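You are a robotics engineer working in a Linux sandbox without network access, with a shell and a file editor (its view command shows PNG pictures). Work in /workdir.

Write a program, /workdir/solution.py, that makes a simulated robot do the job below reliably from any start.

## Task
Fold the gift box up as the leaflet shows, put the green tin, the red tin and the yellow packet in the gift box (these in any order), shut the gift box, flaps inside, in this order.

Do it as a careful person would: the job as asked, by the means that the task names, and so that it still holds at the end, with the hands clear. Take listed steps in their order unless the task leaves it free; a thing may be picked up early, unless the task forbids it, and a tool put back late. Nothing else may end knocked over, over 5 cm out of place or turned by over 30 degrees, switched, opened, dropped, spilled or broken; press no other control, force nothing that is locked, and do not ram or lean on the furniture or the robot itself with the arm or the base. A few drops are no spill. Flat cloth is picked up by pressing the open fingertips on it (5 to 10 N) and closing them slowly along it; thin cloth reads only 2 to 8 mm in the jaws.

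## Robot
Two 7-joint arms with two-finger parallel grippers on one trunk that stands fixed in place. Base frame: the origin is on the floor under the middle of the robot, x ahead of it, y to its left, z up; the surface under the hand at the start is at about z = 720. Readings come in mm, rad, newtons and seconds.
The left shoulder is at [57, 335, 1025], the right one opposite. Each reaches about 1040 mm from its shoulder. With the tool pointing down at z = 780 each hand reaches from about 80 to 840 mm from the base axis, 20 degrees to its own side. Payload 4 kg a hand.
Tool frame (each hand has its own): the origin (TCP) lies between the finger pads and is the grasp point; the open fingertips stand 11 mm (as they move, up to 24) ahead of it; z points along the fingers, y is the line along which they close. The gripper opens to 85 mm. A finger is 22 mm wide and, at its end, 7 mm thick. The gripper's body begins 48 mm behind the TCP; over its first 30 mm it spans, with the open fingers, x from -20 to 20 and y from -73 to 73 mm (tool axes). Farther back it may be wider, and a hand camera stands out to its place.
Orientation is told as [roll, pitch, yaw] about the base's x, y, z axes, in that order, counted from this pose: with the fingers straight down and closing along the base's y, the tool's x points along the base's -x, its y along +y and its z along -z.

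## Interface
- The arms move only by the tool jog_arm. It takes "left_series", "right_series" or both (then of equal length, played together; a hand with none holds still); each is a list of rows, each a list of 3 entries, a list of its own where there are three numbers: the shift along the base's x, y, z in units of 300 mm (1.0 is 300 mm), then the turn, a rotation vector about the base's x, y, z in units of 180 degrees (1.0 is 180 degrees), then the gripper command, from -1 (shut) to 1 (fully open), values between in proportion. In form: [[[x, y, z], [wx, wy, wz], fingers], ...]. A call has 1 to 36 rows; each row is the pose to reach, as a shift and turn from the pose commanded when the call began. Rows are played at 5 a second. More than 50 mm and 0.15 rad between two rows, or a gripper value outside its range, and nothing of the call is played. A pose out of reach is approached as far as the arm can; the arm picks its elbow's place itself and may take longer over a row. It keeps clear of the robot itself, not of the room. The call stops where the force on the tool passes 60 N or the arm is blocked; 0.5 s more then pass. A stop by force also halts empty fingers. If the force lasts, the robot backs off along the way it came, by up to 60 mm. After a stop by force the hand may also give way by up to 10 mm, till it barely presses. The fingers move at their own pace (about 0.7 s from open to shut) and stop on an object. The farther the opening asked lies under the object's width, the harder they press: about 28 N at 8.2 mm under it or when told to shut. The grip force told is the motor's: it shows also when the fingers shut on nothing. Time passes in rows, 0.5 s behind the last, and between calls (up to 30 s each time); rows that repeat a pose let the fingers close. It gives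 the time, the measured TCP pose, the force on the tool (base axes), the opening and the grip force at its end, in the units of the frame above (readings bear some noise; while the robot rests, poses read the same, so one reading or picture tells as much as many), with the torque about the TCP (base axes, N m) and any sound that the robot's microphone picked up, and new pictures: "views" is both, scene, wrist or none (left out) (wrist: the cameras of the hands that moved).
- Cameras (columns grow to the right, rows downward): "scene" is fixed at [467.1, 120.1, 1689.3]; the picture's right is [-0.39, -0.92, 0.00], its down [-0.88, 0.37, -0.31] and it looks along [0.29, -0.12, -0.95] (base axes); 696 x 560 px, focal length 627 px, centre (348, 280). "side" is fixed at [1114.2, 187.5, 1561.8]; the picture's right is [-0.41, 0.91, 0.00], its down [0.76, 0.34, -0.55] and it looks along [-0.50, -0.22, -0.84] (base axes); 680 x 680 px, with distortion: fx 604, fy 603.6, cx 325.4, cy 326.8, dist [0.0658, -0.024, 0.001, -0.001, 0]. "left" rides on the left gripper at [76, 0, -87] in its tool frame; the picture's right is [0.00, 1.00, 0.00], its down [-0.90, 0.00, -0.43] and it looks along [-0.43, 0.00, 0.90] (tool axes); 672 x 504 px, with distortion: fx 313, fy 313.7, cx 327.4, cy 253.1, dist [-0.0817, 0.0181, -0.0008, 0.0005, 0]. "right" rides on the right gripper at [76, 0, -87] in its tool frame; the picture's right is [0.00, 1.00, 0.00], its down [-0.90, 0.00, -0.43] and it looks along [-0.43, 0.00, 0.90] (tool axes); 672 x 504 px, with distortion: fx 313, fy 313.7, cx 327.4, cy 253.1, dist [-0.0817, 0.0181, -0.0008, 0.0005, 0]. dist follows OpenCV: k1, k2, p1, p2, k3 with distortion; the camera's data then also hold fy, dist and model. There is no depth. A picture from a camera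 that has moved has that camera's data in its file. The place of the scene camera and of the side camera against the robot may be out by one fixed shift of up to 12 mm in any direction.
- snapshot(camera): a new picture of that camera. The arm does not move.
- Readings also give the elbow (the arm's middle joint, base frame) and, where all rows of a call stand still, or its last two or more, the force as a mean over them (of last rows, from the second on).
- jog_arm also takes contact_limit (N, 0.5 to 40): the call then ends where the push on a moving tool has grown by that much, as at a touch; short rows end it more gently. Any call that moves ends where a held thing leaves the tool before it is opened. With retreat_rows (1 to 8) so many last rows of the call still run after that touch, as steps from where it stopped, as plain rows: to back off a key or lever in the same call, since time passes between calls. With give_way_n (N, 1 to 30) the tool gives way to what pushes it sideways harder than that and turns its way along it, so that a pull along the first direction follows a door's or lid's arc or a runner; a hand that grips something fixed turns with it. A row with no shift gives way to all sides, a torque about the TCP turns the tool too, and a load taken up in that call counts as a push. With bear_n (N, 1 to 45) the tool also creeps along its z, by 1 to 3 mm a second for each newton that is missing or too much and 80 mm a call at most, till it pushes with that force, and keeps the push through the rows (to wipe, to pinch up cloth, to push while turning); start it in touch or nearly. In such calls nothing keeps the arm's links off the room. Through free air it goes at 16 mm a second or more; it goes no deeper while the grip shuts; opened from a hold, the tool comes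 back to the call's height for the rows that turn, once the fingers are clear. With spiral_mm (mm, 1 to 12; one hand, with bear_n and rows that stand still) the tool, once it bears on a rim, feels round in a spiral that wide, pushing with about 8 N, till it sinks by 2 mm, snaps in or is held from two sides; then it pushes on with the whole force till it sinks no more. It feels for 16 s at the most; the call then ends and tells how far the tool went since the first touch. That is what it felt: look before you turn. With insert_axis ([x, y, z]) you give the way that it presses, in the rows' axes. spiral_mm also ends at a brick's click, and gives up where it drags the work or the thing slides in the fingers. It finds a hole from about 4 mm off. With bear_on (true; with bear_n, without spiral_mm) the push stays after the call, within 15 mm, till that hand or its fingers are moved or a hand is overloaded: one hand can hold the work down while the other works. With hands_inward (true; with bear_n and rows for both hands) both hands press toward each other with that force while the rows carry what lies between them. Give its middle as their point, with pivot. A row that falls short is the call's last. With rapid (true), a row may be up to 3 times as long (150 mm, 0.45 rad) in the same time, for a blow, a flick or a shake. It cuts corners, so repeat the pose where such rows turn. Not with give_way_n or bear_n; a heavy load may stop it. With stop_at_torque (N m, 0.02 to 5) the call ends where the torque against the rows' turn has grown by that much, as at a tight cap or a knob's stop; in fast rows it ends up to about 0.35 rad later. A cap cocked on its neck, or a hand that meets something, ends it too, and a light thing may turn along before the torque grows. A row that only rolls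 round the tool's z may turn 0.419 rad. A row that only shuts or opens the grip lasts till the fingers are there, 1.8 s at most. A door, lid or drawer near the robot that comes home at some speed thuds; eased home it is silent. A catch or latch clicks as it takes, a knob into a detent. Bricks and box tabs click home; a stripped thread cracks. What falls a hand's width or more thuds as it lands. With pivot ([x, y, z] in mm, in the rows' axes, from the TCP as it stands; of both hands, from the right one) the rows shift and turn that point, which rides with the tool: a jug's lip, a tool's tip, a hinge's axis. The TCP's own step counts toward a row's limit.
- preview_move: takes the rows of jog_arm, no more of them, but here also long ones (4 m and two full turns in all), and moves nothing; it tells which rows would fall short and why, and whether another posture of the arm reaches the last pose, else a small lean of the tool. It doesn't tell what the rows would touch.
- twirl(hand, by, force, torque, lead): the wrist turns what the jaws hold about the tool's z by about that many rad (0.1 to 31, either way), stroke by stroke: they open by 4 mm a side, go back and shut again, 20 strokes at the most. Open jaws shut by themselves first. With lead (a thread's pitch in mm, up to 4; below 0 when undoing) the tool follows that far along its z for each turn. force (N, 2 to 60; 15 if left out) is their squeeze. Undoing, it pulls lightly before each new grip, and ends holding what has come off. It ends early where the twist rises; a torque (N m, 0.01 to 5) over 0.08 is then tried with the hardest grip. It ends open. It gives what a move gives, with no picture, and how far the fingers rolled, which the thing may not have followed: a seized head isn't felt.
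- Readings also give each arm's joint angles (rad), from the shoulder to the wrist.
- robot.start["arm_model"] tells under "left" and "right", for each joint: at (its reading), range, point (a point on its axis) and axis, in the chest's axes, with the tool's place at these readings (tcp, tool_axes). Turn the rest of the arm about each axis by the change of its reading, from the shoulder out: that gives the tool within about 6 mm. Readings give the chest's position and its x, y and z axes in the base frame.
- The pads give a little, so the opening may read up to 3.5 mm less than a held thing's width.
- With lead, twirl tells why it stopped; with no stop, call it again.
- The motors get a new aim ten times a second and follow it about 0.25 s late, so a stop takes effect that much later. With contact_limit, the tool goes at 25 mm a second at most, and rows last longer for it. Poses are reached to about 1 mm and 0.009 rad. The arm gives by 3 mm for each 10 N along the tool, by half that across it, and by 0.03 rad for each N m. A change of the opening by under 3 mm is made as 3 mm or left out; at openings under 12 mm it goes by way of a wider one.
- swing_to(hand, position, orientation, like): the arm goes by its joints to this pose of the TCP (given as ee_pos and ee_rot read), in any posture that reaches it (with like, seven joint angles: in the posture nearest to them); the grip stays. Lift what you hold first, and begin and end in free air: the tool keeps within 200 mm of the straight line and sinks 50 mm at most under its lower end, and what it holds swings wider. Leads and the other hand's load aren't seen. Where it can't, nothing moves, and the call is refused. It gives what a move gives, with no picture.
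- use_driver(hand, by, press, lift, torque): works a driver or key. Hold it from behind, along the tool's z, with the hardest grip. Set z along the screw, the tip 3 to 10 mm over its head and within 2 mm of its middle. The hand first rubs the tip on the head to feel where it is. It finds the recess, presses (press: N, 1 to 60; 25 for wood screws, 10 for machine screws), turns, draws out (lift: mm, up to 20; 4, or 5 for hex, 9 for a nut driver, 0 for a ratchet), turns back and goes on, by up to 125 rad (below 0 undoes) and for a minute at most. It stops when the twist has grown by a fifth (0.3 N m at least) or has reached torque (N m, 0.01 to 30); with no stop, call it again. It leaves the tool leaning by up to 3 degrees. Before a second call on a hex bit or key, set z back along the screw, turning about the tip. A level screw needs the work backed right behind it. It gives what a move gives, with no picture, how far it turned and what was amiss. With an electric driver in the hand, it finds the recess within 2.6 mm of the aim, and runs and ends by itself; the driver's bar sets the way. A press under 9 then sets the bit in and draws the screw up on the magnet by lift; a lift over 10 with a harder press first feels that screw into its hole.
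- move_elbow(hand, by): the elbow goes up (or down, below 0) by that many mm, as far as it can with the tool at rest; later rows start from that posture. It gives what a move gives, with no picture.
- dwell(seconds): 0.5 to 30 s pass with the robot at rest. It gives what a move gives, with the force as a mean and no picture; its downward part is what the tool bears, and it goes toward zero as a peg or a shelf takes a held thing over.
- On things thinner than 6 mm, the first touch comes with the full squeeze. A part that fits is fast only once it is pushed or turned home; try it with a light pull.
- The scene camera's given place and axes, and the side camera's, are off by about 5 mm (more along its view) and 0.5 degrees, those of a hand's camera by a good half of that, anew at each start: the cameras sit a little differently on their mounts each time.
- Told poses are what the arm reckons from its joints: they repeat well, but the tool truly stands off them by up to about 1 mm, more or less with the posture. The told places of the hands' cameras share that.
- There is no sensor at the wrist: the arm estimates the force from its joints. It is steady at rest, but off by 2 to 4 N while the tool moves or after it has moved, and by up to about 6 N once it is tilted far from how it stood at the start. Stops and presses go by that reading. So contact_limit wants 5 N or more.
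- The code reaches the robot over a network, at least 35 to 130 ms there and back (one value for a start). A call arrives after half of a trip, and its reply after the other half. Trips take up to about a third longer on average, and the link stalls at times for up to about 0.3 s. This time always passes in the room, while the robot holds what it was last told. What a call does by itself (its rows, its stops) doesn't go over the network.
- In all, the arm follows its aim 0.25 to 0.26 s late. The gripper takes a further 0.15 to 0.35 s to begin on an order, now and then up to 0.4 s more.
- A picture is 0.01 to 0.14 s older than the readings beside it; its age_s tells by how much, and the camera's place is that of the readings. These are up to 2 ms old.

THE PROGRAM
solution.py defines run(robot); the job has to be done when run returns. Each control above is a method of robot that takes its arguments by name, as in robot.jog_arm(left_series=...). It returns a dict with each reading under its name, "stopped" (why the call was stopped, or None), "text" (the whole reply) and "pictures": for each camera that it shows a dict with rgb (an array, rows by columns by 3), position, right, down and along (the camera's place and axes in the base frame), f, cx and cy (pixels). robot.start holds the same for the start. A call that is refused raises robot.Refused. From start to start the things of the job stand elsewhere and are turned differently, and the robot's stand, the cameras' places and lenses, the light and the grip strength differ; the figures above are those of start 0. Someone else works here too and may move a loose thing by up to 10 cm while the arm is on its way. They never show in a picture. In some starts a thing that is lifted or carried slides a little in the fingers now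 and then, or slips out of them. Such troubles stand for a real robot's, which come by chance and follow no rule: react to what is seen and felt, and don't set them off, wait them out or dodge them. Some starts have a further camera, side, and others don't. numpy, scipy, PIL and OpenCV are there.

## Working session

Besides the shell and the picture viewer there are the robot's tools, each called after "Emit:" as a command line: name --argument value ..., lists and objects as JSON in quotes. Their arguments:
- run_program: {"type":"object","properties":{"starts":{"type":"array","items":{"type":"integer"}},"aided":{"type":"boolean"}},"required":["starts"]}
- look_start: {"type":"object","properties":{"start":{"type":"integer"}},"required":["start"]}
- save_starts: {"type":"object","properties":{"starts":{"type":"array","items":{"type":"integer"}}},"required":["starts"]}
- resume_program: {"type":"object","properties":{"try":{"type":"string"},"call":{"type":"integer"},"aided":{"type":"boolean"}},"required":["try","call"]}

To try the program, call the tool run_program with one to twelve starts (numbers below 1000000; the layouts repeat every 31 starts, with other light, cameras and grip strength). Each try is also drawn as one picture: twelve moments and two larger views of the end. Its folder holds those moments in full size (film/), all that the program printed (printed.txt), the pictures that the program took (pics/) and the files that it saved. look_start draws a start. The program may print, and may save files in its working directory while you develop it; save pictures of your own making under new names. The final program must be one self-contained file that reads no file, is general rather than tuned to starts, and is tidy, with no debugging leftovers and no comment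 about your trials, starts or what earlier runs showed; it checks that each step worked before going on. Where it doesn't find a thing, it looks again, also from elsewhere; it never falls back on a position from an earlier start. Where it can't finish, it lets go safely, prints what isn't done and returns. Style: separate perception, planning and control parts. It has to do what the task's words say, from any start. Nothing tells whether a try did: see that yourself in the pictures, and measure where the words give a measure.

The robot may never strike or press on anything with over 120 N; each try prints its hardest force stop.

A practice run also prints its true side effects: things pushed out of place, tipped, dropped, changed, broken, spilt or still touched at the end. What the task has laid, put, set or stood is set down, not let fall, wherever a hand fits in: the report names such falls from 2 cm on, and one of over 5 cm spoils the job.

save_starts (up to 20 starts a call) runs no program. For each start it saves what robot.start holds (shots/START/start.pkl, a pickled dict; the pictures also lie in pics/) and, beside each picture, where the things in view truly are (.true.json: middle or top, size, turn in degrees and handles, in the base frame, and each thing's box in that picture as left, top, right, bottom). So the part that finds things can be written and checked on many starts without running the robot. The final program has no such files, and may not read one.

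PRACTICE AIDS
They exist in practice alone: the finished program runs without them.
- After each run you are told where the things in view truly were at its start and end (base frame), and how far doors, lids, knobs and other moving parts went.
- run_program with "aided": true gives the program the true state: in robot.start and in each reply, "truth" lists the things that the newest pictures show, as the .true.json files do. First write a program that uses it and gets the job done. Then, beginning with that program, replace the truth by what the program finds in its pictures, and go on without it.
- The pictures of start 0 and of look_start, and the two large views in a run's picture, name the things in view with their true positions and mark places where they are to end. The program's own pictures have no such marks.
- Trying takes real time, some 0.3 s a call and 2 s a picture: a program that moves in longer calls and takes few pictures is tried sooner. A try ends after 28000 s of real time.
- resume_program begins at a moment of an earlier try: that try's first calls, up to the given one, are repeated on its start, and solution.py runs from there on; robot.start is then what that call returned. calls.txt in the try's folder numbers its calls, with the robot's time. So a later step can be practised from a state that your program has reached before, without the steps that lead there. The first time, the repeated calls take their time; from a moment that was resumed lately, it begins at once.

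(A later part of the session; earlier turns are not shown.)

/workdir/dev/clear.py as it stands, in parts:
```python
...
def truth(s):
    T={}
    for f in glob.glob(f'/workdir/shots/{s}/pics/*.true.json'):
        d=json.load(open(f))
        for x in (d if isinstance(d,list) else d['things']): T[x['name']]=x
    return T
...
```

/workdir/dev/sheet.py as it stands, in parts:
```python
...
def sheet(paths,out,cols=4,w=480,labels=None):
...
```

```bash
cd /workdir; cat dev/shut_test.py dev/harness.py solution.py; cat dev/lib.py | head -80; cat dev/sheet.py; cat dev/clear.py
```

```text
import sys; sys.path.insert(0,'/workdir/dev')
from harness import *
def run(robot):
    spy=Spy(robot,363); hands=Hands(spy); f=Folder(hands,lambda: spy.box())
    show=lambda tag: spy.show(str(tag),hands)
    try:
        box=spy.box(); box.angles['back']=36
        S=Shutting(box,0)
        touch=S.on_wall()
        hands.hover('left',touch)
        hands.move({'left':[raised(touch,70),raised(touch,8)]})
        hands.press('left',raised(touch,-12),20,hands.force('left')); show('held')
        entry=S.under(33,125,12,70)
        hands.hover('right',entry)
        hands.move({'right':[entry]+[S.under(b,np.interp(b,(40,90),(125,70)),np.interp(b,(50,90),(12,50))) for b in range(35,91,5)]},spin=0.08); show('up')
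        hands.move({'right':[S.astride(a) for a in range(10,31,5)]},spin=0.08); show(30)
        hands.move({'right':[S.astride(a) for a in (35,40,45,50,50)]},spin=0.08); show(50)
        now=(*hands.measured('left'),0); th=box.angles['flap']
        hands.move({'left':[raised(now,2),(now[0]-20*now[1][:,2],*now[1:]),(now[0]-85*now[1][:,2],*now[1:]),S.on_flap(48,th,35),S.on_flap(48,th,5)]}); show('at flap')
        for a,t in ((50,70),(54,85),(59,100),(63,114),(68,116),(73,116),(78,116)):
            hands.move({'left':[S.on_flap(a,t)]*3,'right':[S.astride(a)]*3}); show((a,t))
        hands.move({'left':[S.on_flap(78,100,0),S.on_flap(78,85,0),S.on_flap(78,85,60)]}); show('L off')
        hands.move({'left':[S.on_lid(78,25),S.on_lid(78),S.on_lid(85),S.on_lid(93),S.on_lid(93)],'right':[S.astride(a) for a in (78,78,78,78,82,88,88)]},step=20); show('home')
        hands.wait(10); show('waited')
        p,R,w=hands.aim['right']
        hands.move({'right':[(p-15*R[:,2],R,w+15),(p-80*R[:,2],R,w+15)]}); show('R off')
        hands.move({'left':[S.on_lid(90),S.on_lid(85),S.on_lid(80,80)]},step=10); show('L off')
        for k in range(3):
            hands.wait(30); show('rest')
    except Trouble as e: print('TROUBLE',e,[hands.arms[h].strain(vec(*hands.reading[h+'_joint angles'])).round(2) for h in HANDS])
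import sys; sys.path.insert(0,'/workdir')
import numpy as np, core
from core import *
NAMES={'right side':'near side','left side':'far side','right back ear':'near back ear','left back ear':'far back ear','right front ear':'near front ear','left front ear':'far front ear','front wall':'front','wall top':'top','inner wall':'inner','back wall':'back','lid':'lid','lid flap':'flap','right lid wing':'near wing','left lid wing':'far wing'}
SH={v:''.join(w[0] for w in v.split()).upper() if ' ' in v else v for v in NAMES.values()}
class Spy:
    """counts calls and collects truth"""
    def __init__(s,robot,n0=0):
        s._r=robot; s.start=robot.start; s.Refused=robot.Refused; s.n=n0; s.truth={}; s.fresh=set(); s.take(robot.start)
    def take(s,r):
        if r.get('truth'):
            for x in r['truth']: s.truth[x['name']]=x; s.fresh.add(x['name'])
    def __getattr__(s,k):
        f=getattr(s._r,k)
        def g(**a):
            s.n+=1; r=f(**a); s.take(r)
            for l in r['text'].split('\n'):
                if 'sound' in l or 'click' in l or 'thud' in l: print(f'[{s.n}]',l[:100])
            if r.get('stopped'): print(f'[{s.n}] STOP',r['stopped'][:110])
            return r
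        return g
    def box(s,snap=True,cams=('scene','side')):
        if snap:
            s.fresh=set()
            for c in cams:
                if c!='side' or s.side: s.snapshot(camera=c)
        b=s.truth['gift box']
        return Box(b['centre'][0],b['centre'][1],b['yaw'],{v:s.truth['gift box '+k]['now'] for k,v in NAMES.items() if 'gift box '+k in s.truth})
    side=True; brief=True
    def show(s,tag,hands=None,snap=True,cams=('scene','side')):
        b=s.box(snap,cams); f=lambda v:','.join(f'{x:.0f}' for x in v)
        print(f"[{s.n}] {tag}:",f"{b.x:.0f},{b.y:.0f},{b.yaw:.0f} t"+str(s.truth["gift box"]["tilt"]),' '.join(f"{SH[v]}={b.angles[v]:.0f}{'' if 'gift box '+k in s.fresh else '?'}" for k,v in NAMES.items() if abs(b.angles[v])>1 and not (s.brief and ('side' in v or 'ear' in v.split()) and abs(b.angles[v]-90)<3.5)),
              *([f"| {h[0]} F={f(hands.force(h))} e={f(hands.measured(h)[0]-hands.aim[h][0])} w={hands.opening(h):.0f}/{hands.reading[h+'_grasp_force']:.0f}" for h in HANDS] if hands else []))
        return b
import sys; sys.path.insert(0,'/workdir/dev')
from harness import *
def run(robot):
    spy=Spy(robot,363); hands=Hands(spy); f=Folder(hands,lambda: spy.box())
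    show=lambda tag: spy.show(str(tag),hands)
    try:
        box=spy.box(); box.angles['back']=36
        S=Shutting(box,0)
        touch=S.on_wall()
        hands.hover('left',touch)
        hands.move({'left':[raised(touch,70),raised(touch,8)]})
        hands.press('left',raised(touch,-12),20,hands.force('left')); show('held')
        entry=S.under(33,125,12,70)
        hands.hover('right',entry)
        hands.move({'right':[entry]+[S.under(b,np.interp(b,(40,90),(125,70)),np.interp(b,(50,90),(12,50))) for b in range(35,91,5)]},spin=0.08); show('up')
        hands.move({'right':[S.astride(a) for a in range(10,31,5)]},spin=0.08); show(30)
        hands.move({'right':[S.astride(a) for a in (35,40,45,50,50)]},spin=0.08); show(50)
        now=(*hands.measured('left'),0); th=box.angles['flap']
        hands.move({'left':[raised(now,2),(now[0]-20*now[1][:,2],*now[1:]),(now[0]-85*now[1][:,2],*now[1:]),S.on_flap(48,th,35),S.on_flap(48,th,5)]}); show('at flap')
        for a,t in ((50,70),(54,85),(59,100),(63,114),(68,116),(73,116),(78,116)):
            hands.move({'left':[S.on_flap(a,t)]*3,'right':[S.astride(a)]*3}); show((a,t))
        hands.move({'left':[S.on_flap(78,100,0),S.on_flap(78,85,0),S.on_flap(78,85,60)]}); show('L off')
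        hands.move({'left':[S.on_lid(78,25),S.on_lid(78),S.on_lid(85),S.on_lid(93),S.on_lid(93)],'right':[S.astride(a) for a in (78,78,78,78,82,88,88)]},step=20); show('home')
        hands.wait(10); show('waited')
        p,R,w=hands.aim['right']
        hands.move({'right':[(p-15*R[:,2],R,w+15),(p-80*R[:,2],R,w+15)]}); show('R off')
        hands.move({'left':[S.on_lid(90),S.on_lid(85),S.on_lid(80,80)]},step=10); show('L off')
        for k in range(3):
            hands.wait(30); show('rest')
    except Trouble as e: print('TROUBLE',e,[hands.arms[h].strain(vec(*hands.reading[h+'_joint angles'])).round(2) for h in HANDS])
import numpy as np, cv2, pickle, json
from scipy.spatial.transform import Rotation as Rot, Slerp
R0=np.diag([-1.,1.,-1.])
def rpy2R(r): return Rot.from_euler('xyz',r).as_matrix()@R0
def R2rpy(R): return Rot.from_matrix(R@R0).as_euler('xyz')
def rv(v): return Rot.from_rotvec(v).as_matrix()
def Rz(d): return rv([0,0,np.radians(d)])
def Rx(d): return rv([np.radians(d),0,0])
def Ry(d): return rv([0,np.radians(d),0])
def g2w(w): return float(np.clip(w/42.5-1,-1,1))
class Bot:
    def __init__(s,robot):
        s.r=robot; s.last=robot.start; s.cmd={}; s.n=0
        for h in('left','right'):
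            s.sync(h); s.cmd[h][2]=85. if s.last[h+'_width']>83 else (0. if s.last[h+'_width']<5 else s.last[h+'_width'])
        s.truth={}
        s.upd(robot.start)
    def upd(s,r):
        if 'time_s' in r and 'left_ee_pos' in r: s.last=r
        t=r.get('truth')
        if t:
            s.fresh=set()
            if isinstance(t,dict): t=t.get('things',t)
            for x in t: s.truth[x['name']]=x; s.fresh.add(x['name'])
    def meas(s,h): return np.array(s.last[h+'_ee_pos'],float),rpy2R(s.last[h+'_ee_rot'])
    def sync(s,h):
        p,R=s.meas(h); w=s.cmd[h][2] if h in s.cmd else 85.
        s.cmd[h]=[p,R,w]
    def dense(s,h,wps,step,ang):
        p,R,w=s.cmd[h]; out=[]
        for q in wps:
            p1=np.array(q[0],float); R1=R if q[1] is None else q[1]; w1=w if len(q)<3 or q[2] is None else q[2]
            d=Rot.from_matrix(R1@R.T).as_rotvec()
            n=max(1,int(np.ceil(max(np.linalg.norm(p1-p)/step,np.linalg.norm(d)/ang))))
            for k in range(1,n+1): out.append((p+(p1-p)*k/n,rv(d*k/n)@R,w1))
            p,R,w=p1,R1,w1
        return out
    def go(s,left=None,right=None,step=40,ang=0.13,**kw):
        P={h:s.dense(h,w,step,ang) for h,w in(('left',left),('right',right)) if w}
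        n=max(len(v) for v in P.values())
        for h in P: P[h]+=[P[h][-1]]*(n-len(P[h]))
        i=0
        while i<n:
            m=min(36,n-i)
            for h in P:
                for k in range(m):
                    if Rot.from_matrix(P[h][i+k][1]@s.cmd[h][1].T).magnitude()>2.9: m=k;break
            a={}
            for h in P:
                p,R,w=s.cmd[h]
                a[h+'_series']=[[((q-p)/300).tolist(),(Rot.from_matrix(Q@R.T).as_rotvec()/np.pi).tolist(),g2w(x)] for q,Q,x in P[h][i:i+m]]
            r=s.r.jog_arm(**a,**kw); s.upd(r); s.n+=1
            for h in P: s.cmd[h]=list(P[h][i+m-1])
            if 'short' in r['text'] or 'reach' in r['text']:
                print('SHORT',[l for l in r['text'].split('\n') if 'short' in l or 'reach' in l])
                for h in P: s.sync(h)
                return r
            if r['stopped']:
                print('STOPPED',r['stopped'][:90])
                for h in P: s.sync(h)
                return r
            i+=m
        return r
    def snap(s,cam):
        r=s.r.snapshot(camera=cam); s.upd(r); s.n+=1
        return r['pictures'][cam]
    def rep(s,tag=''):
        r=s.last
        f=lambda v:','.join(f'{x:.1f}' for x in v)
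        print(f"[{s.n}] {tag} t={r['time_s']}",*[f"{h[0].upper()} p={f(r[h+'_ee_pos'])} F={f(r[h+'_contact_force'])} w={r[h+'_width']} e={f(s.meas(h)[0]-s.cmd[h][0])}" for h in('left','right')],*[l for l in r['text'].split('\n') if 'sound' in l or 'hear' in l or 'click' in l])
    def angles(s):
        print('   ',' '.join(f"{''.join(w[0] for w in k[9:].split()).upper() if k!='gift box lid' else 'LID'}={v['now']:.0f}" for k,v in s.truth.items() if 'now' in v and k in s.fresh and abs(v['now'])>0.5), s.truth['gift box']['centre'], s.truth['gift box']['yaw'], s.truth['gift box']['tilt'])
    def box(s):
        b=s.truth['gift box']; c=np.array(b['centre'],float); c[2]=720
        return c,Rz(b['yaw'])

def loadpic(path):
    d=json.load(open(path+'.json')); d['rgb']=cv2.imread(path+'.png')[:,:,::-1].copy(); return d
def project(cam,P):
    P=np.asarray(P,float)-np.array(cam['position'])
import sys,cv2,numpy as np
def sheet(paths,out,cols=4,w=480,labels=None):
    ims=[]
    for i,p in enumerate(paths):
        im=cv2.imread(p) if isinstance(p,str) else p
        h=int(im.shape[0]*w/im.shape[1]); im=cv2.resize(im,(w,h),interpolation=cv2.INTER_AREA)
        if labels: cv2.putText(im,str(labels[i]),(5,20),0,0.7,(0,0,255),2)
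        ims.append(im)
    H=max(i.shape[0] for i in ims)
    rows=(len(ims)+cols-1)//cols
    S=np.zeros((rows*H,cols*w,3),np.uint8)
    for i,im in enumerate(ims):
        S[(i//cols)*H:(i//cols)*H+im.shape[0],(i%cols)*w:(i%cols+1)*w]=im
    cv2.imwrite(out,S)
import sys; sys.path.insert(0,'/workdir')
import numpy as np, pickle, json, glob, functools
from core import *
from scipy.spatial import cKDTree
def boxpts(x,y,z,s=4.):
    g=[np.linspace(a,b,max(2,int(abs(b-a)/s)+2)) for a,b in(x,y,z)]
    P=np.stack(np.meshgrid(*g,indexing='ij'),-1); m=np.zeros(P.shape[:3],bool)
    m[[0,-1]]=m[:,[0,-1]]=m[:,:,[0,-1]]=True
    return P[m]
@functools.lru_cache(None)
def grip_pts(w):
    a=tip_ahead(w); h=w/2; parts={}
    f=[boxpts((-11,11),(h,h+7),(a-38,a),2.5),boxpts((-11,11),(h+7,h+13),(a-45,a-7),3)]
    l=[]
    for t in np.linspace(0,1,5): 
        y=h+13+15*t; z=a-30-15*t; l.append(boxpts((-13,13),(h+3,y),(z-3,z)))
    ymax=62+11*w/85
    for t in np.linspace(0,1,7):
        y=h+28+(ymax-h-28)*t; z=a-45+(-66-(a-45))*t; l.append(boxpts((-19,19),(y-25,y),(z-4,z),5))
    m=lambda P:np.vstack([P,P*[1,-1,1]])
    parts['finger']=m(np.vstack(f)); parts['link']=m(np.vstack(l))
    parts['body']=np.vstack([boxpts((-20,20),(-40,40),(-78,-48),6),boxpts((-20,20),(-ymax,ymax),(-90,-66),6),boxpts((-55,40),(-42,42),(-150,-82),6)])
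    parts['cam']=np.vstack([boxpts((60,97),(-45,45),(-118,-82),6),boxpts((40,70),(-20,20),(-150,-110),6)])
    return parts
def hand_pts(P):
    p,R,w=P
    return {k:v@R.T+p for k,v in grip_pts(round(w)).items()}
def seg(a,b,n=14): return a+np.linspace(0,1,n)[:,None]*(b-a)
def arm_spheres(arm,q):
    t,R,pts,ax=arm.forward(q)
    return np.vstack([seg(pts[1],pts[3]),seg(pts[3],pts[5]),seg(pts[5],t-175*R[:,2],6)])
RAD=47
def pair(Pl,Pr,arms=None,ql=None,qr=None):
    A=hand_pts(Pl);B=hand_pts(Pr); a=np.vstack(list(A.values())); b=np.vstack(list(B.values()))
    ta,tb=cKDTree(a),cKDTree(b)
    d={'hh':ta.query(b)[0].min()}
    if arms:
        sa=arm_spheres(arms['left'],ql); sb=arm_spheres(arms['right'],qr)
        d['ha']=min(ta.query(sb)[0].min(),tb.query(sa)[0].min())-RAD
        d['aa']=cKDTree(sa).query(sb)[0].min()-2*RAD
    return d
@functools.lru_cache(None)
def panel_pts(name):
    o=PANELS[name].outline[:,:2]; lo,hi=o.min(0),o.max(0)
    g=np.stack(np.meshgrid(np.arange(lo[0],hi[0],2.5),np.arange(lo[1],hi[1],2.5)),-1).reshape(-1,2)
    g=g[[cv2.pointPolygonTest(o.astype(np.float32),tuple(map(float,p)),False)>=0 for p in g]]
    e=np.vstack([seg(a,b,int(np.linalg.norm(b-a)/2)+2) for a,b in zip(o,np.roll(o,1,0))])
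    g=np.vstack([g,e]); return np.c_[g,np.zeros(len(g))]
def card(P,box,skip=(),lim=15):
    H=hand_pts(P); out={}
    for n in PANELS:
        if n in skip: continue
        R,o=box.frame(n); t=cKDTree(panel_pts(n)@R.T+o)
        for k,v in H.items():
            d=t.query(v,distance_upper_bound=lim+2)[0].min()-1.5
            if d<lim: out[n+'/'+k]=round(d,1)
    for k,v in H.items():
        if v[:,2].min()-TABLE<lim and k!='finger': out['table/'+k]=round(v[:,2].min()-TABLE,1)
    return out
def start(s): return pickle.load(open(f'/workdir/shots/{s}/start.pkl','rb'))
def truth(s):
    T={}
    for f in glob.glob(f'/workdir/shots/{s}/pics/*.true.json'):
        d=json.load(open(f))
        for x in (d if isinstance(d,list) else d['things']): T[x['name']]=x
    return T
def tbox(s):
    b=truth(s)['gift box']; return Box(*b['centre'][:2],b['yaw'])
```

View /workdir/start0/pics/000_scene.png

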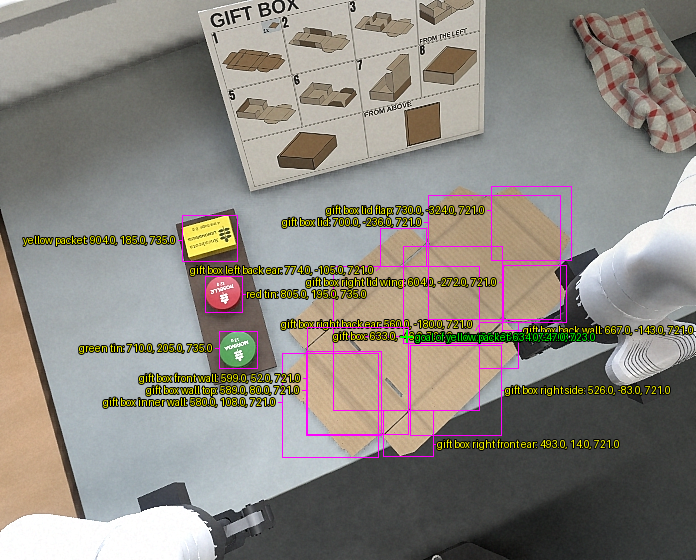

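```bash
cd /workdir; sed -n 78,137p dev/lib.py; python3 - <<'E'
import sys; sys.path.insert(0,'dev')
from clear import *
T=truth(26)
for k,v in T.items():
    if not k.startswith('gift box '): print(v)
print(T['gift box lid'])
for s in range(31):
    T=truth(s); b=T['gift box']; t=T['narrow parts board']
    f=lambda n:'%4.0f,%4.0f,%4.0f'%(*T[n]['centre'][:2],T[n].get('yaw',0))
    print(s,'box',f('gift box'),'tray',f('narrow parts board'),'| g',f('green tin'),'| r',f('red tin'),'| p',f('yellow packet'))
E
```

```text
    d=json.load(open(path+'.json')); d['rgb']=cv2.imread(path+'.png')[:,:,::-1].copy(); return d
def project(cam,P):
    P=np.asarray(P,float)-np.array(cam['position'])
    z=P@np.array(cam['along']); x=P@np.array(cam['right'])/z; y=P@np.array(cam['down'])/z
    if 'dist' in cam:
        k1,k2,p1,p2,k3=cam['dist']; r2=x*x+y*y; f=1+k1*r2+k2*r2*r2+k3*r2**3
        x,y=x*f+2*p1*x*y+p2*(r2+2*x*x),y*f+p1*(r2+2*y*y)+2*p2*x*y
    return np.stack([cam['cx']+cam['f']*x,cam['cy']+cam.get('fy',cam['f'])*y],-1)
def rectify(cam,o,ex,ey,xr,yr,s=3,grid=10):
    xs=np.arange(xr[0],xr[1],1/s); ys=np.arange(yr[0],yr[1],1/s)
    X,Y=np.meshgrid(xs,ys); P=np.array(o)+X[...,None]*np.array(ex)+Y[...,None]*np.array(ey)
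    uv=project(cam,P).astype(np.float32)
    im=cv2.remap(cam['rgb'][:,:,::-1].copy(),uv[...,0],uv[...,1],cv2.INTER_CUBIC)
    if grid:
        o2=im.copy()
        for x in range(int(np.ceil(xr[0]/grid))*grid,int(xr[1]),grid):
            cv2.line(o2,(int((x-xr[0])*s),0),(int((x-xr[0])*s),im.shape[0]),(255,0,0) if x%(5*grid) else (0,0,255),1)
        for y in range(int(np.ceil(yr[0]/grid))*grid,int(yr[1]),grid):
            cv2.line(o2,(0,int((y-yr[0])*s)),(im.shape[1],int((y-yr[0])*s)),(255,0,0) if y%(5*grid) else (0,0,255),1)
        im=cv2.addWeighted(im,.7,o2,.3,0)
        for x in range(int(np.ceil(xr[0]/grid/5))*grid*5,int(xr[1]),grid*5): cv2.putText(im,str(x),(int((x-xr[0])*s),12),0,.45,(0,255,255),1)
        for y in range(int(np.ceil(yr[0]/grid/5))*grid*5,int(yr[1]),grid*5): cv2.putText(im,str(y),(0,int((y-yr[0])*s)),0,.45,(0,255,255),1)
    return im
def tip(p,R,ahead=24.): return np.array(p,float)-R[:,2]*ahead

def _rot(a,t):
    K=np.array([[0,-a[2],a[1]],[a[2],0,-a[0]],[-a[1],a[0],0]]); return np.eye(3)+np.sin(t)*K+(1-np.cos(t))*K@K
class Arm:
    def __init__(s,start,h):
        m=start['arm_model'][h]; s.h=h; s.at=np.array(m['at']); s.lim=np.array(m['range']); o=np.array(start['chest position'])
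        s.pt=np.array(m['point'])+o; s.ax=np.array(m['axis']); s.ax/=np.linalg.norm(s.ax,axis=1)[:,None]
        s.tcp=np.array(m['tcp'])+o; s.R=Rot.from_matrix(np.array(m['tool_axes']).T).as_matrix()
    def fk(s,q):
        R=np.eye(3); t=np.zeros(3); P=[];A=[]
        for i in range(7):
            P.append(R@s.pt[i]+t); A.append(R@s.ax[i])
            Q=_rot(s.ax[i],q[i]-s.at[i]); t=t+R@(s.pt[i]-Q@s.pt[i]); R=R@Q
        return R@s.tcp+t,R@s.R,np.array(P),np.array(A)
    def ik(s,p,R,q,n=60):
        q=np.array(q,float); mid=s.lim.mean(1); half=(s.lim[:,1]-s.lim[:,0])/2
        for it in range(n):
            x,Q,P,A=s.fk(q); e=np.r_[(p-x)/300,Rot.from_matrix(R@Q.T).as_rotvec()]
            J=np.vstack([np.cross(A,x-P).T/300,A.T]); Ji=J.T@np.linalg.inv(J@J.T+1e-3*np.eye(6))
            g=-((q-mid)/half)**5*0.3*(it<n-8)
            d=Ji@e+(np.eye(7)-Ji@J)@g; d*=min(1,0.4/max(1e-9,abs(d).max()))
            q=np.clip(q+d,s.lim[:,0]+.02,s.lim[:,1]-.02)
        return q,np.linalg.norm(e)*300
    def best(s,p,R):
        sol=[]
        for j7 in(-2,0,2):
            q,e=s.ik(p,R,[-0.1,0.7,-0.7,1.4,0.4,1.2,j7])
            sol.append((e+abs((q-s.lim.mean(1))/(s.lim[:,1]-s.lim[:,0])*2).max(),q))
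        return min(sol,key=lambda x:x[0])[1]
def swing(b,h,p,R):
    q=Arm(b.r.start if not hasattr(b,'st') else b.st,h).best(np.array(p,float),R)
    r=b.r.swing_to(hand=h,position=list(map(float,p)),orientation=R2rpy(R).tolist(),like=q.tolist()); b.upd(r); b.n+=1
    b.cmd[h]=[np.array(p,float),R,b.cmd[h][2]]
    print('swing',h,np.round(q,2),r[h+'_joint angles'],r['stopped'])
def ahead(w): return 24-56.85+np.sqrt(3266-(w/2-5.8)**2)
def at(p,R,local): return np.array(p,float)-R@np.array(local,float)
{'name': 'gift box', 'centre': [486.0, -71.0, 721.0], 'size': [173.0, 153.0, 3.0], 'yaw': 175.0, 'tilt': 0, 'foot_top_z': [720.0, 723.0], 'box': [-24, 34, 69, 216]}
{'name': 'green tin', 'centre': [678.0, 298.0, 735.0], 'size': [56.0, 56.0, 18.0], 'yaw': -55.0, 'tilt': 0, 'foot_top_z': [726.0, 744.0], 'box': [295, 272, 342, 319]}
{'name': 'red tin', 'centre': [600.0, 244.0, 735.0], 'size': [56.0, 56.0, 18.0], 'yaw': -55.0, 'tilt': 0, 'foot_top_z': [726.0, 744.0], 'box': [241, 208, 295, 261]}
{'name': 'yellow packet', 'centre': [518.0, 187.0, 735.0], 'size': [78.0, 54.0, 18.0], 'yaw': -55.0, 'tilt': 0, 'foot_top_z': [726.0, 744.0], 'box': [157, 110, 255, 204]}
{'name': 'narrow parts board', 'centre': [596.0, 241.0, 723.0], 'size': [100.0, 280.0, 6.0], 'yaw': -55.0, 'tilt': 0, 'foot_top_z': [720.0, 726.0], 'box': [146, 86, 370, 330]}
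{'name': 'gift box lid', 'centre': [468.0, -271.0, 721.0], 'moves': 'turns', 'axis': [-1.0, 0.09, 0.0], 'pivot': [475.0, -200.0, 721.0], 'now': 0.0, 'shut_open': [90.0, 0.0]}Traceback (most recent call last):
  File "<stdin>", line 8, in <module>
KeyError: 'narrow parts board'
```

```bash
cd /workdir; python3 - <<'E'
import sys; sys.path.insert(0,'dev')
from clear import *
for s in range(31):
    T=truth(s)
    f=lambda n:'%4.0f,%4.0f,%4.0f'%(*T[n]['centre'][:2],T[n].get('yaw',0)) if n in T else '      ?       '
    print(s,'box',f('gift box'),'tray',f('narrow parts board'),'| g',f('green tin'),'| r',f('red tin'),'| p',f('yellow packet'), [k for k in T if not k.startswith('gift') and k not in('narrow parts board','green tin','red tin','yellow packet')])
E
cat runs/046_start26/printed.txt | tail -30
```

```text
0 box  633, -46,-161 tray       ?        | g  710, 205,  84 | r  805, 195,  84 | p  904, 185,  84 []
1 box  611,-227,-167 tray  733, 180, -20 | g  767, 274, -20 | r  735, 185, -20 | p  702,  91, -20 []
2 box  614,-198,-166 tray  648, 106, -79 | g  746, 126, -79 | r  653, 107, -79 | p  555,  88, -79 []
3 box  607,   6,-167 tray       ?        | g  852, 326, -74 | r  761, 300, -74 | p  665, 272, -74 []
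4 box  565,-190, 180 tray  614, 137,  54 | g  533, 195,  54 | r  610, 140,  54 | p  691,  81,  54 []
5 box  664, -76, 144 tray  674, 199, -84 | g  773, 210, -84 | r  679, 200, -84 | p  579, 189, -84 []
6 box  502,-182, 175 tray  576, 109, -73 | g  671, 138, -73 | r  581, 110, -73 | p  485,  81, -73 []
7 box  609,-257,-156 tray  635, 114,  73 | g  539, 143,  73 | r  630, 116,  73 | p  726,  87,  73 []
8 box  501,-244,-179 tray  554,  89,  63 | g  465, 135,  63 | r  550,  91,  63 | p  639,  45,  63 []
9 box  556, -78,-148 tray  696, 288,-127 | g  776, 227,-127 | r  700, 285,-127 | p  620, 345,-127 []
10 box  636,-271, 142 tray       ?        | g  773,  86, -92 | r  678,  89, -92 | p  578,  93, -92 []
11 box  610, -30, 150 tray  681, 247,  92 | g  581, 243,  92 | r  676, 246,  92 | p  776, 251,  92 []
12 box  593,-228, 165 tray       ?        | g  837, 119, -83 | r  743, 107, -83 | p  644,  95, -83 []
13 box  626,-162, 179 tray  617,  90, -97 | g  716,  78, -97 | r  622,  89, -97 | p  522, 101, -97 []
14 box  603, -38, 179 tray       ?        | g  857, 224,-103 | r  764, 246,-103 | p  667, 269,-103 []
15 box  590,-144,-153 tray  699, 163, -72 | g  794, 195, -72 | r  704, 165, -72 | p  609, 134, -72 []
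16 box  638,-196, 157 tray  711, 136,-126 | g  792,  77,-126 | r  715, 133,-126 | p  634, 192,-126 []
17 box  641, -48, 149 tray  619, 232, -81 | g  718, 247, -81 | r  624, 232, -81 | p  525, 217, -81 []
18 box  564,-159, 174 tray  661, 145,-110 | g  755, 111,-110 | r  666, 143,-110 | p  572, 177,-110 []
19 box  572,-220,-171 tray  698, 134,  87 | g  598, 138,  87 | r  693, 134,  87 | p  793, 129,  87 []
20 box  595,-168,-174 tray  586, 193,  88 | g  486, 196,  88 | r  581, 193,  88 | p  681, 190,  88 []
21 box  614,  11,-159 tray       ?        | g  520, 296,  80 | r  613, 281,  80 | p  712, 264,  80 []
22 box  664,-268, 163 tray  695,  38, -88 | g  795,  42, -88 | r  700,  38, -88 | p  600,  35, -88 []
23 box  624, -63,-165 tray  678, 246, -96 | g  777, 235, -96 | r  683, 245, -96 | p  584, 257, -96 []
24 box  555,-235, 152 tray  638,  72,  96 | g  538,  61,  96 | r  633,  72,  96 | p  732,  83,  96 []
25 box  652,-148, 156 tray  620, 216, 170 | g  602, 118, 170 | r  619, 211, 170 | p  637, 310, 170 []
26 box  486, -71, 175 tray  596, 241, -55 | g  678, 298, -55 | r  600, 244, -55 | p  518, 187, -55 []
27 box  545, -75, 169 tray  702, 194,  68 | g  609, 232,  68 | r  697, 196,  68 | p  789, 158,  68 []
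28 box  648,-274,-178 tray  649, 137,  86 | g  549, 144,  86 | r  644, 137,  86 | p  744, 129,  86 []
29 box  653, -85, 177 tray       ?        | g  717, 206,  81 | r  811, 191,  81 | p  909, 175,  81 []
30 box  586,-176,-177 tray       ?        | g  708, 129,-101 | r  615, 147,-101 | p  517, 167,-101 []
[371] held: 475,-110,-178 t0 front=90 top=88 inner=91 flap=57 NW=97 FW=96? | l F=-2,2,19 e=2,-3,11 w=0/14 | r F=0,1,0 e=-0,0,0 w=39/0
[375] up: 475,-110,-178 t0 front=90 top=88 inner=91 back=84 lid=5 flap=57 NW=97 FW=96 | l F=-1,2,18 e=3,-2,10 w=0/14 | r F=2,-0,3 e=0,0,-0 w=50/0
[378] 30: 475,-110,-178 t0 front=90 top=88 inner=91 back=90 lid=27 flap=57? NW=97 FW=96 | l F=-2,2,19 e=3,-2,10 w=0/14 | r F=2,-1,3 e=1,-1,1 w=67/1
[381] 50: 475,-110,-178 t0 front=90 top=88 inner=91 back=90 lid=47 flap=57 NW=97 FW=96 | l F=-3,2,19 e=3,-2,10 w=0/14 | r F=1,-3,2 e=1,-1,-0 w=63/1
[384] at flap: 475,-108,-178 t0 front=90? top=88 inner=91 back=90 lid=46 flap=57 NW=97 FW=96 | l F=-0,2,-0 e=-0,-0,-0 w=0/18 | r F=2,-1,3 e=1,-1,-0 w=63/1
[387] (50, 70): 475,-110,-178 t0 front=90? top=88 inner=91 back=90 lid=49 flap=70 NW=97 FW=96 | l F=-0,2,2 e=-0,0,1 w=0/14 | r F=2,-2,2 e=1,-1,-1 w=63/0
[390] (54, 85): 475,-112,-178 t0 front=90 top=88 inner=91 back=90 lid=54 flap=76 NW=97 FW=96 | l F=0,2,1 e=-0,1,1 w=0/14 | r F=2,-1,2 e=0,-1,0 w=62/1
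[393] (59, 100): 475,-112,-178 t0 front=90 top=88 inner=91 back=88 lid=62 flap=84 NW=97 FW=96 | l F=0,4,2 e=-0,1,0 w=0/14 | r F=2,-4,2 e=2,-1,-0 w=62/1
[396] (63, 114): 475,-111,-177 t0 front=90 top=88 inner=91 back=85 lid=70 flap=94 NW=97 FW=96 | l F=1,5,3 e=-0,1,1 w=0/14 | r F=1,-4,2 e=1,-3,-1 w=60/3
[397] STOP stopped in row 3 (right hand): the held thing left the tool; the commanded pose is now the measured one
[399] (68, 116): 475,-113,-178 t0 front=90 top=88 inner=91 back=86 lid=75 flap=93 NW=97 FW=96 | l F=0,5,1 e=0,0,0 w=0/14 | r F=1,-2,2 e=0,0,0 w=60/1
[402] (73, 116): 474,-111,-178 t0 front=90 top=88 inner=91 back=86 lid=79 flap=104 NW=97 FW=95 | l F=1,7,2 e=-1,1,0 w=0/14 | r F=2,-4,-0 e=-0,-2,-0 w=58/3
[405] (78, 116): 475,-112,-178 t0 front=90 top=88 inner=91 back=87 lid=83 flap=106 NW=96 FW=95 | l F=-0,8,6 e=0,1,3 w=0/14 | r F=0,-3,0 e=0,-1,-0 w=58/2
[408] L off: 474,-107,-178 t0 front=90 top=88 inner=91? back=87 lid=82 flap=93 NW=96 FW=95 | l F=0,0,-1 e=-0,-0,0 w=0/18 | r F=1,1,2 e=-0,1,1 w=57/0
[411] home: 473,-107,-178 t0 front=90 top=88 inner=91 back=88 lid=95 flap=85 NW=96 FW=95 | l F=1,0,2 e=-0,-2,0 w=0/14 | r F=0,-1,1 e=0,0,-1 w=54/0
[414] waited: 473,-107,-178 t0 front=90 top=88 inner=91 back=88 lid=95 flap=85 NW=96 FW=95 | l F=1,1,2 e=0,-1,0 w=0/14 | r F=0,-1,1 e=0,0,-0 w=54/0
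[417] R off: 473,-107,-178 t0 front=90 top=88 inner=91 back=88 lid=95 flap=85 NW=96 FW=95 | l F=1,1,2 e=-0,-1,0 w=0/14 | r F=2,1,0 e=-1,0,1 w=69/0
[420] L off: 473,-107,-178 t0 front=90 top=88 inner=91 back=88 lid=95 flap=85 NW=96 FW=95 | l F=0,0,0 e=0,-1,0 w=0/18 | r F=2,1,0 e=-1,1,0 w=69/0
[423] rest: 473,-107,-178 t0 front=90 top=88 inner=91 back=88 lid=95 flap=85 NW=96 FW=95 | l F=0,0,-0 e=-0,-1,0 w=0/18 | r F=2,1,0 e=-1,1,0 w=69/0
[426] rest: 473,-107,-178 t0 front=90 top=88 inner=91 back=88 lid=95 flap=85 NW=96 FW=95 | l F=0,0,0 e=-0,-1,0 w=0/18 | r F=2,1,0 e=-1,1,0 w=69/0
[429] rest: 473,-107,-178 t0 front=90 top=88 inner=91 back=88 lid=95 flap=85 NW=96 FW=95 | l F=0,0,-0 e=-0,-1,0 w=0/18 | r F=2,1,0 e=-1,1,0 w=69/0
```

```bash
cd /workdir; python3 - <<'E'
import sys,glob; sys.path.insert(0,'dev')
from sheet import sheet
sheet([glob.glob(f'shots/{s}/pics/*scene.png')[0] for s in range(1,31)],'pics/sc_all.png',6,330,list(range(1,31)))
E
ls runs/045_start26 runs/045_start26/pics | head -30; cat runs/045_start26/pics/$(ls runs/045_start26/pics | grep json | head -1)
```

```text
runs/045_start26:
calls.txt
film
film.png
pics
printed.txt
solution.py

runs/045_start26/pics:
340_side.json
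340_side.png
343_scene.json
343_scene.png
344_side.json
344_side.png
353_scene.json
353_scene.png
354_side.json
354_side.png
360_scene.json
360_scene.png
361_side.json
361_side.png
364_scene.json
364_scene.png
365_side.json
365_side.png
366_scene.json
366_scene.png
367_side.json
{"position": [376.7, -696.3, 1427.1], "right": [0.9741, -0.2261, 0.0], "down": [-0.1597, -0.6878, -0.7081], "along": [0.1601, 0.6897, -0.7061], "f": 688.4, "cx": 325.4, "cy": 326.8, "fy": 688.0, "dist": [0.0658, -0.024, 0.001, -0.001, 0], "model": "radial", "age_s": 0.1}
```

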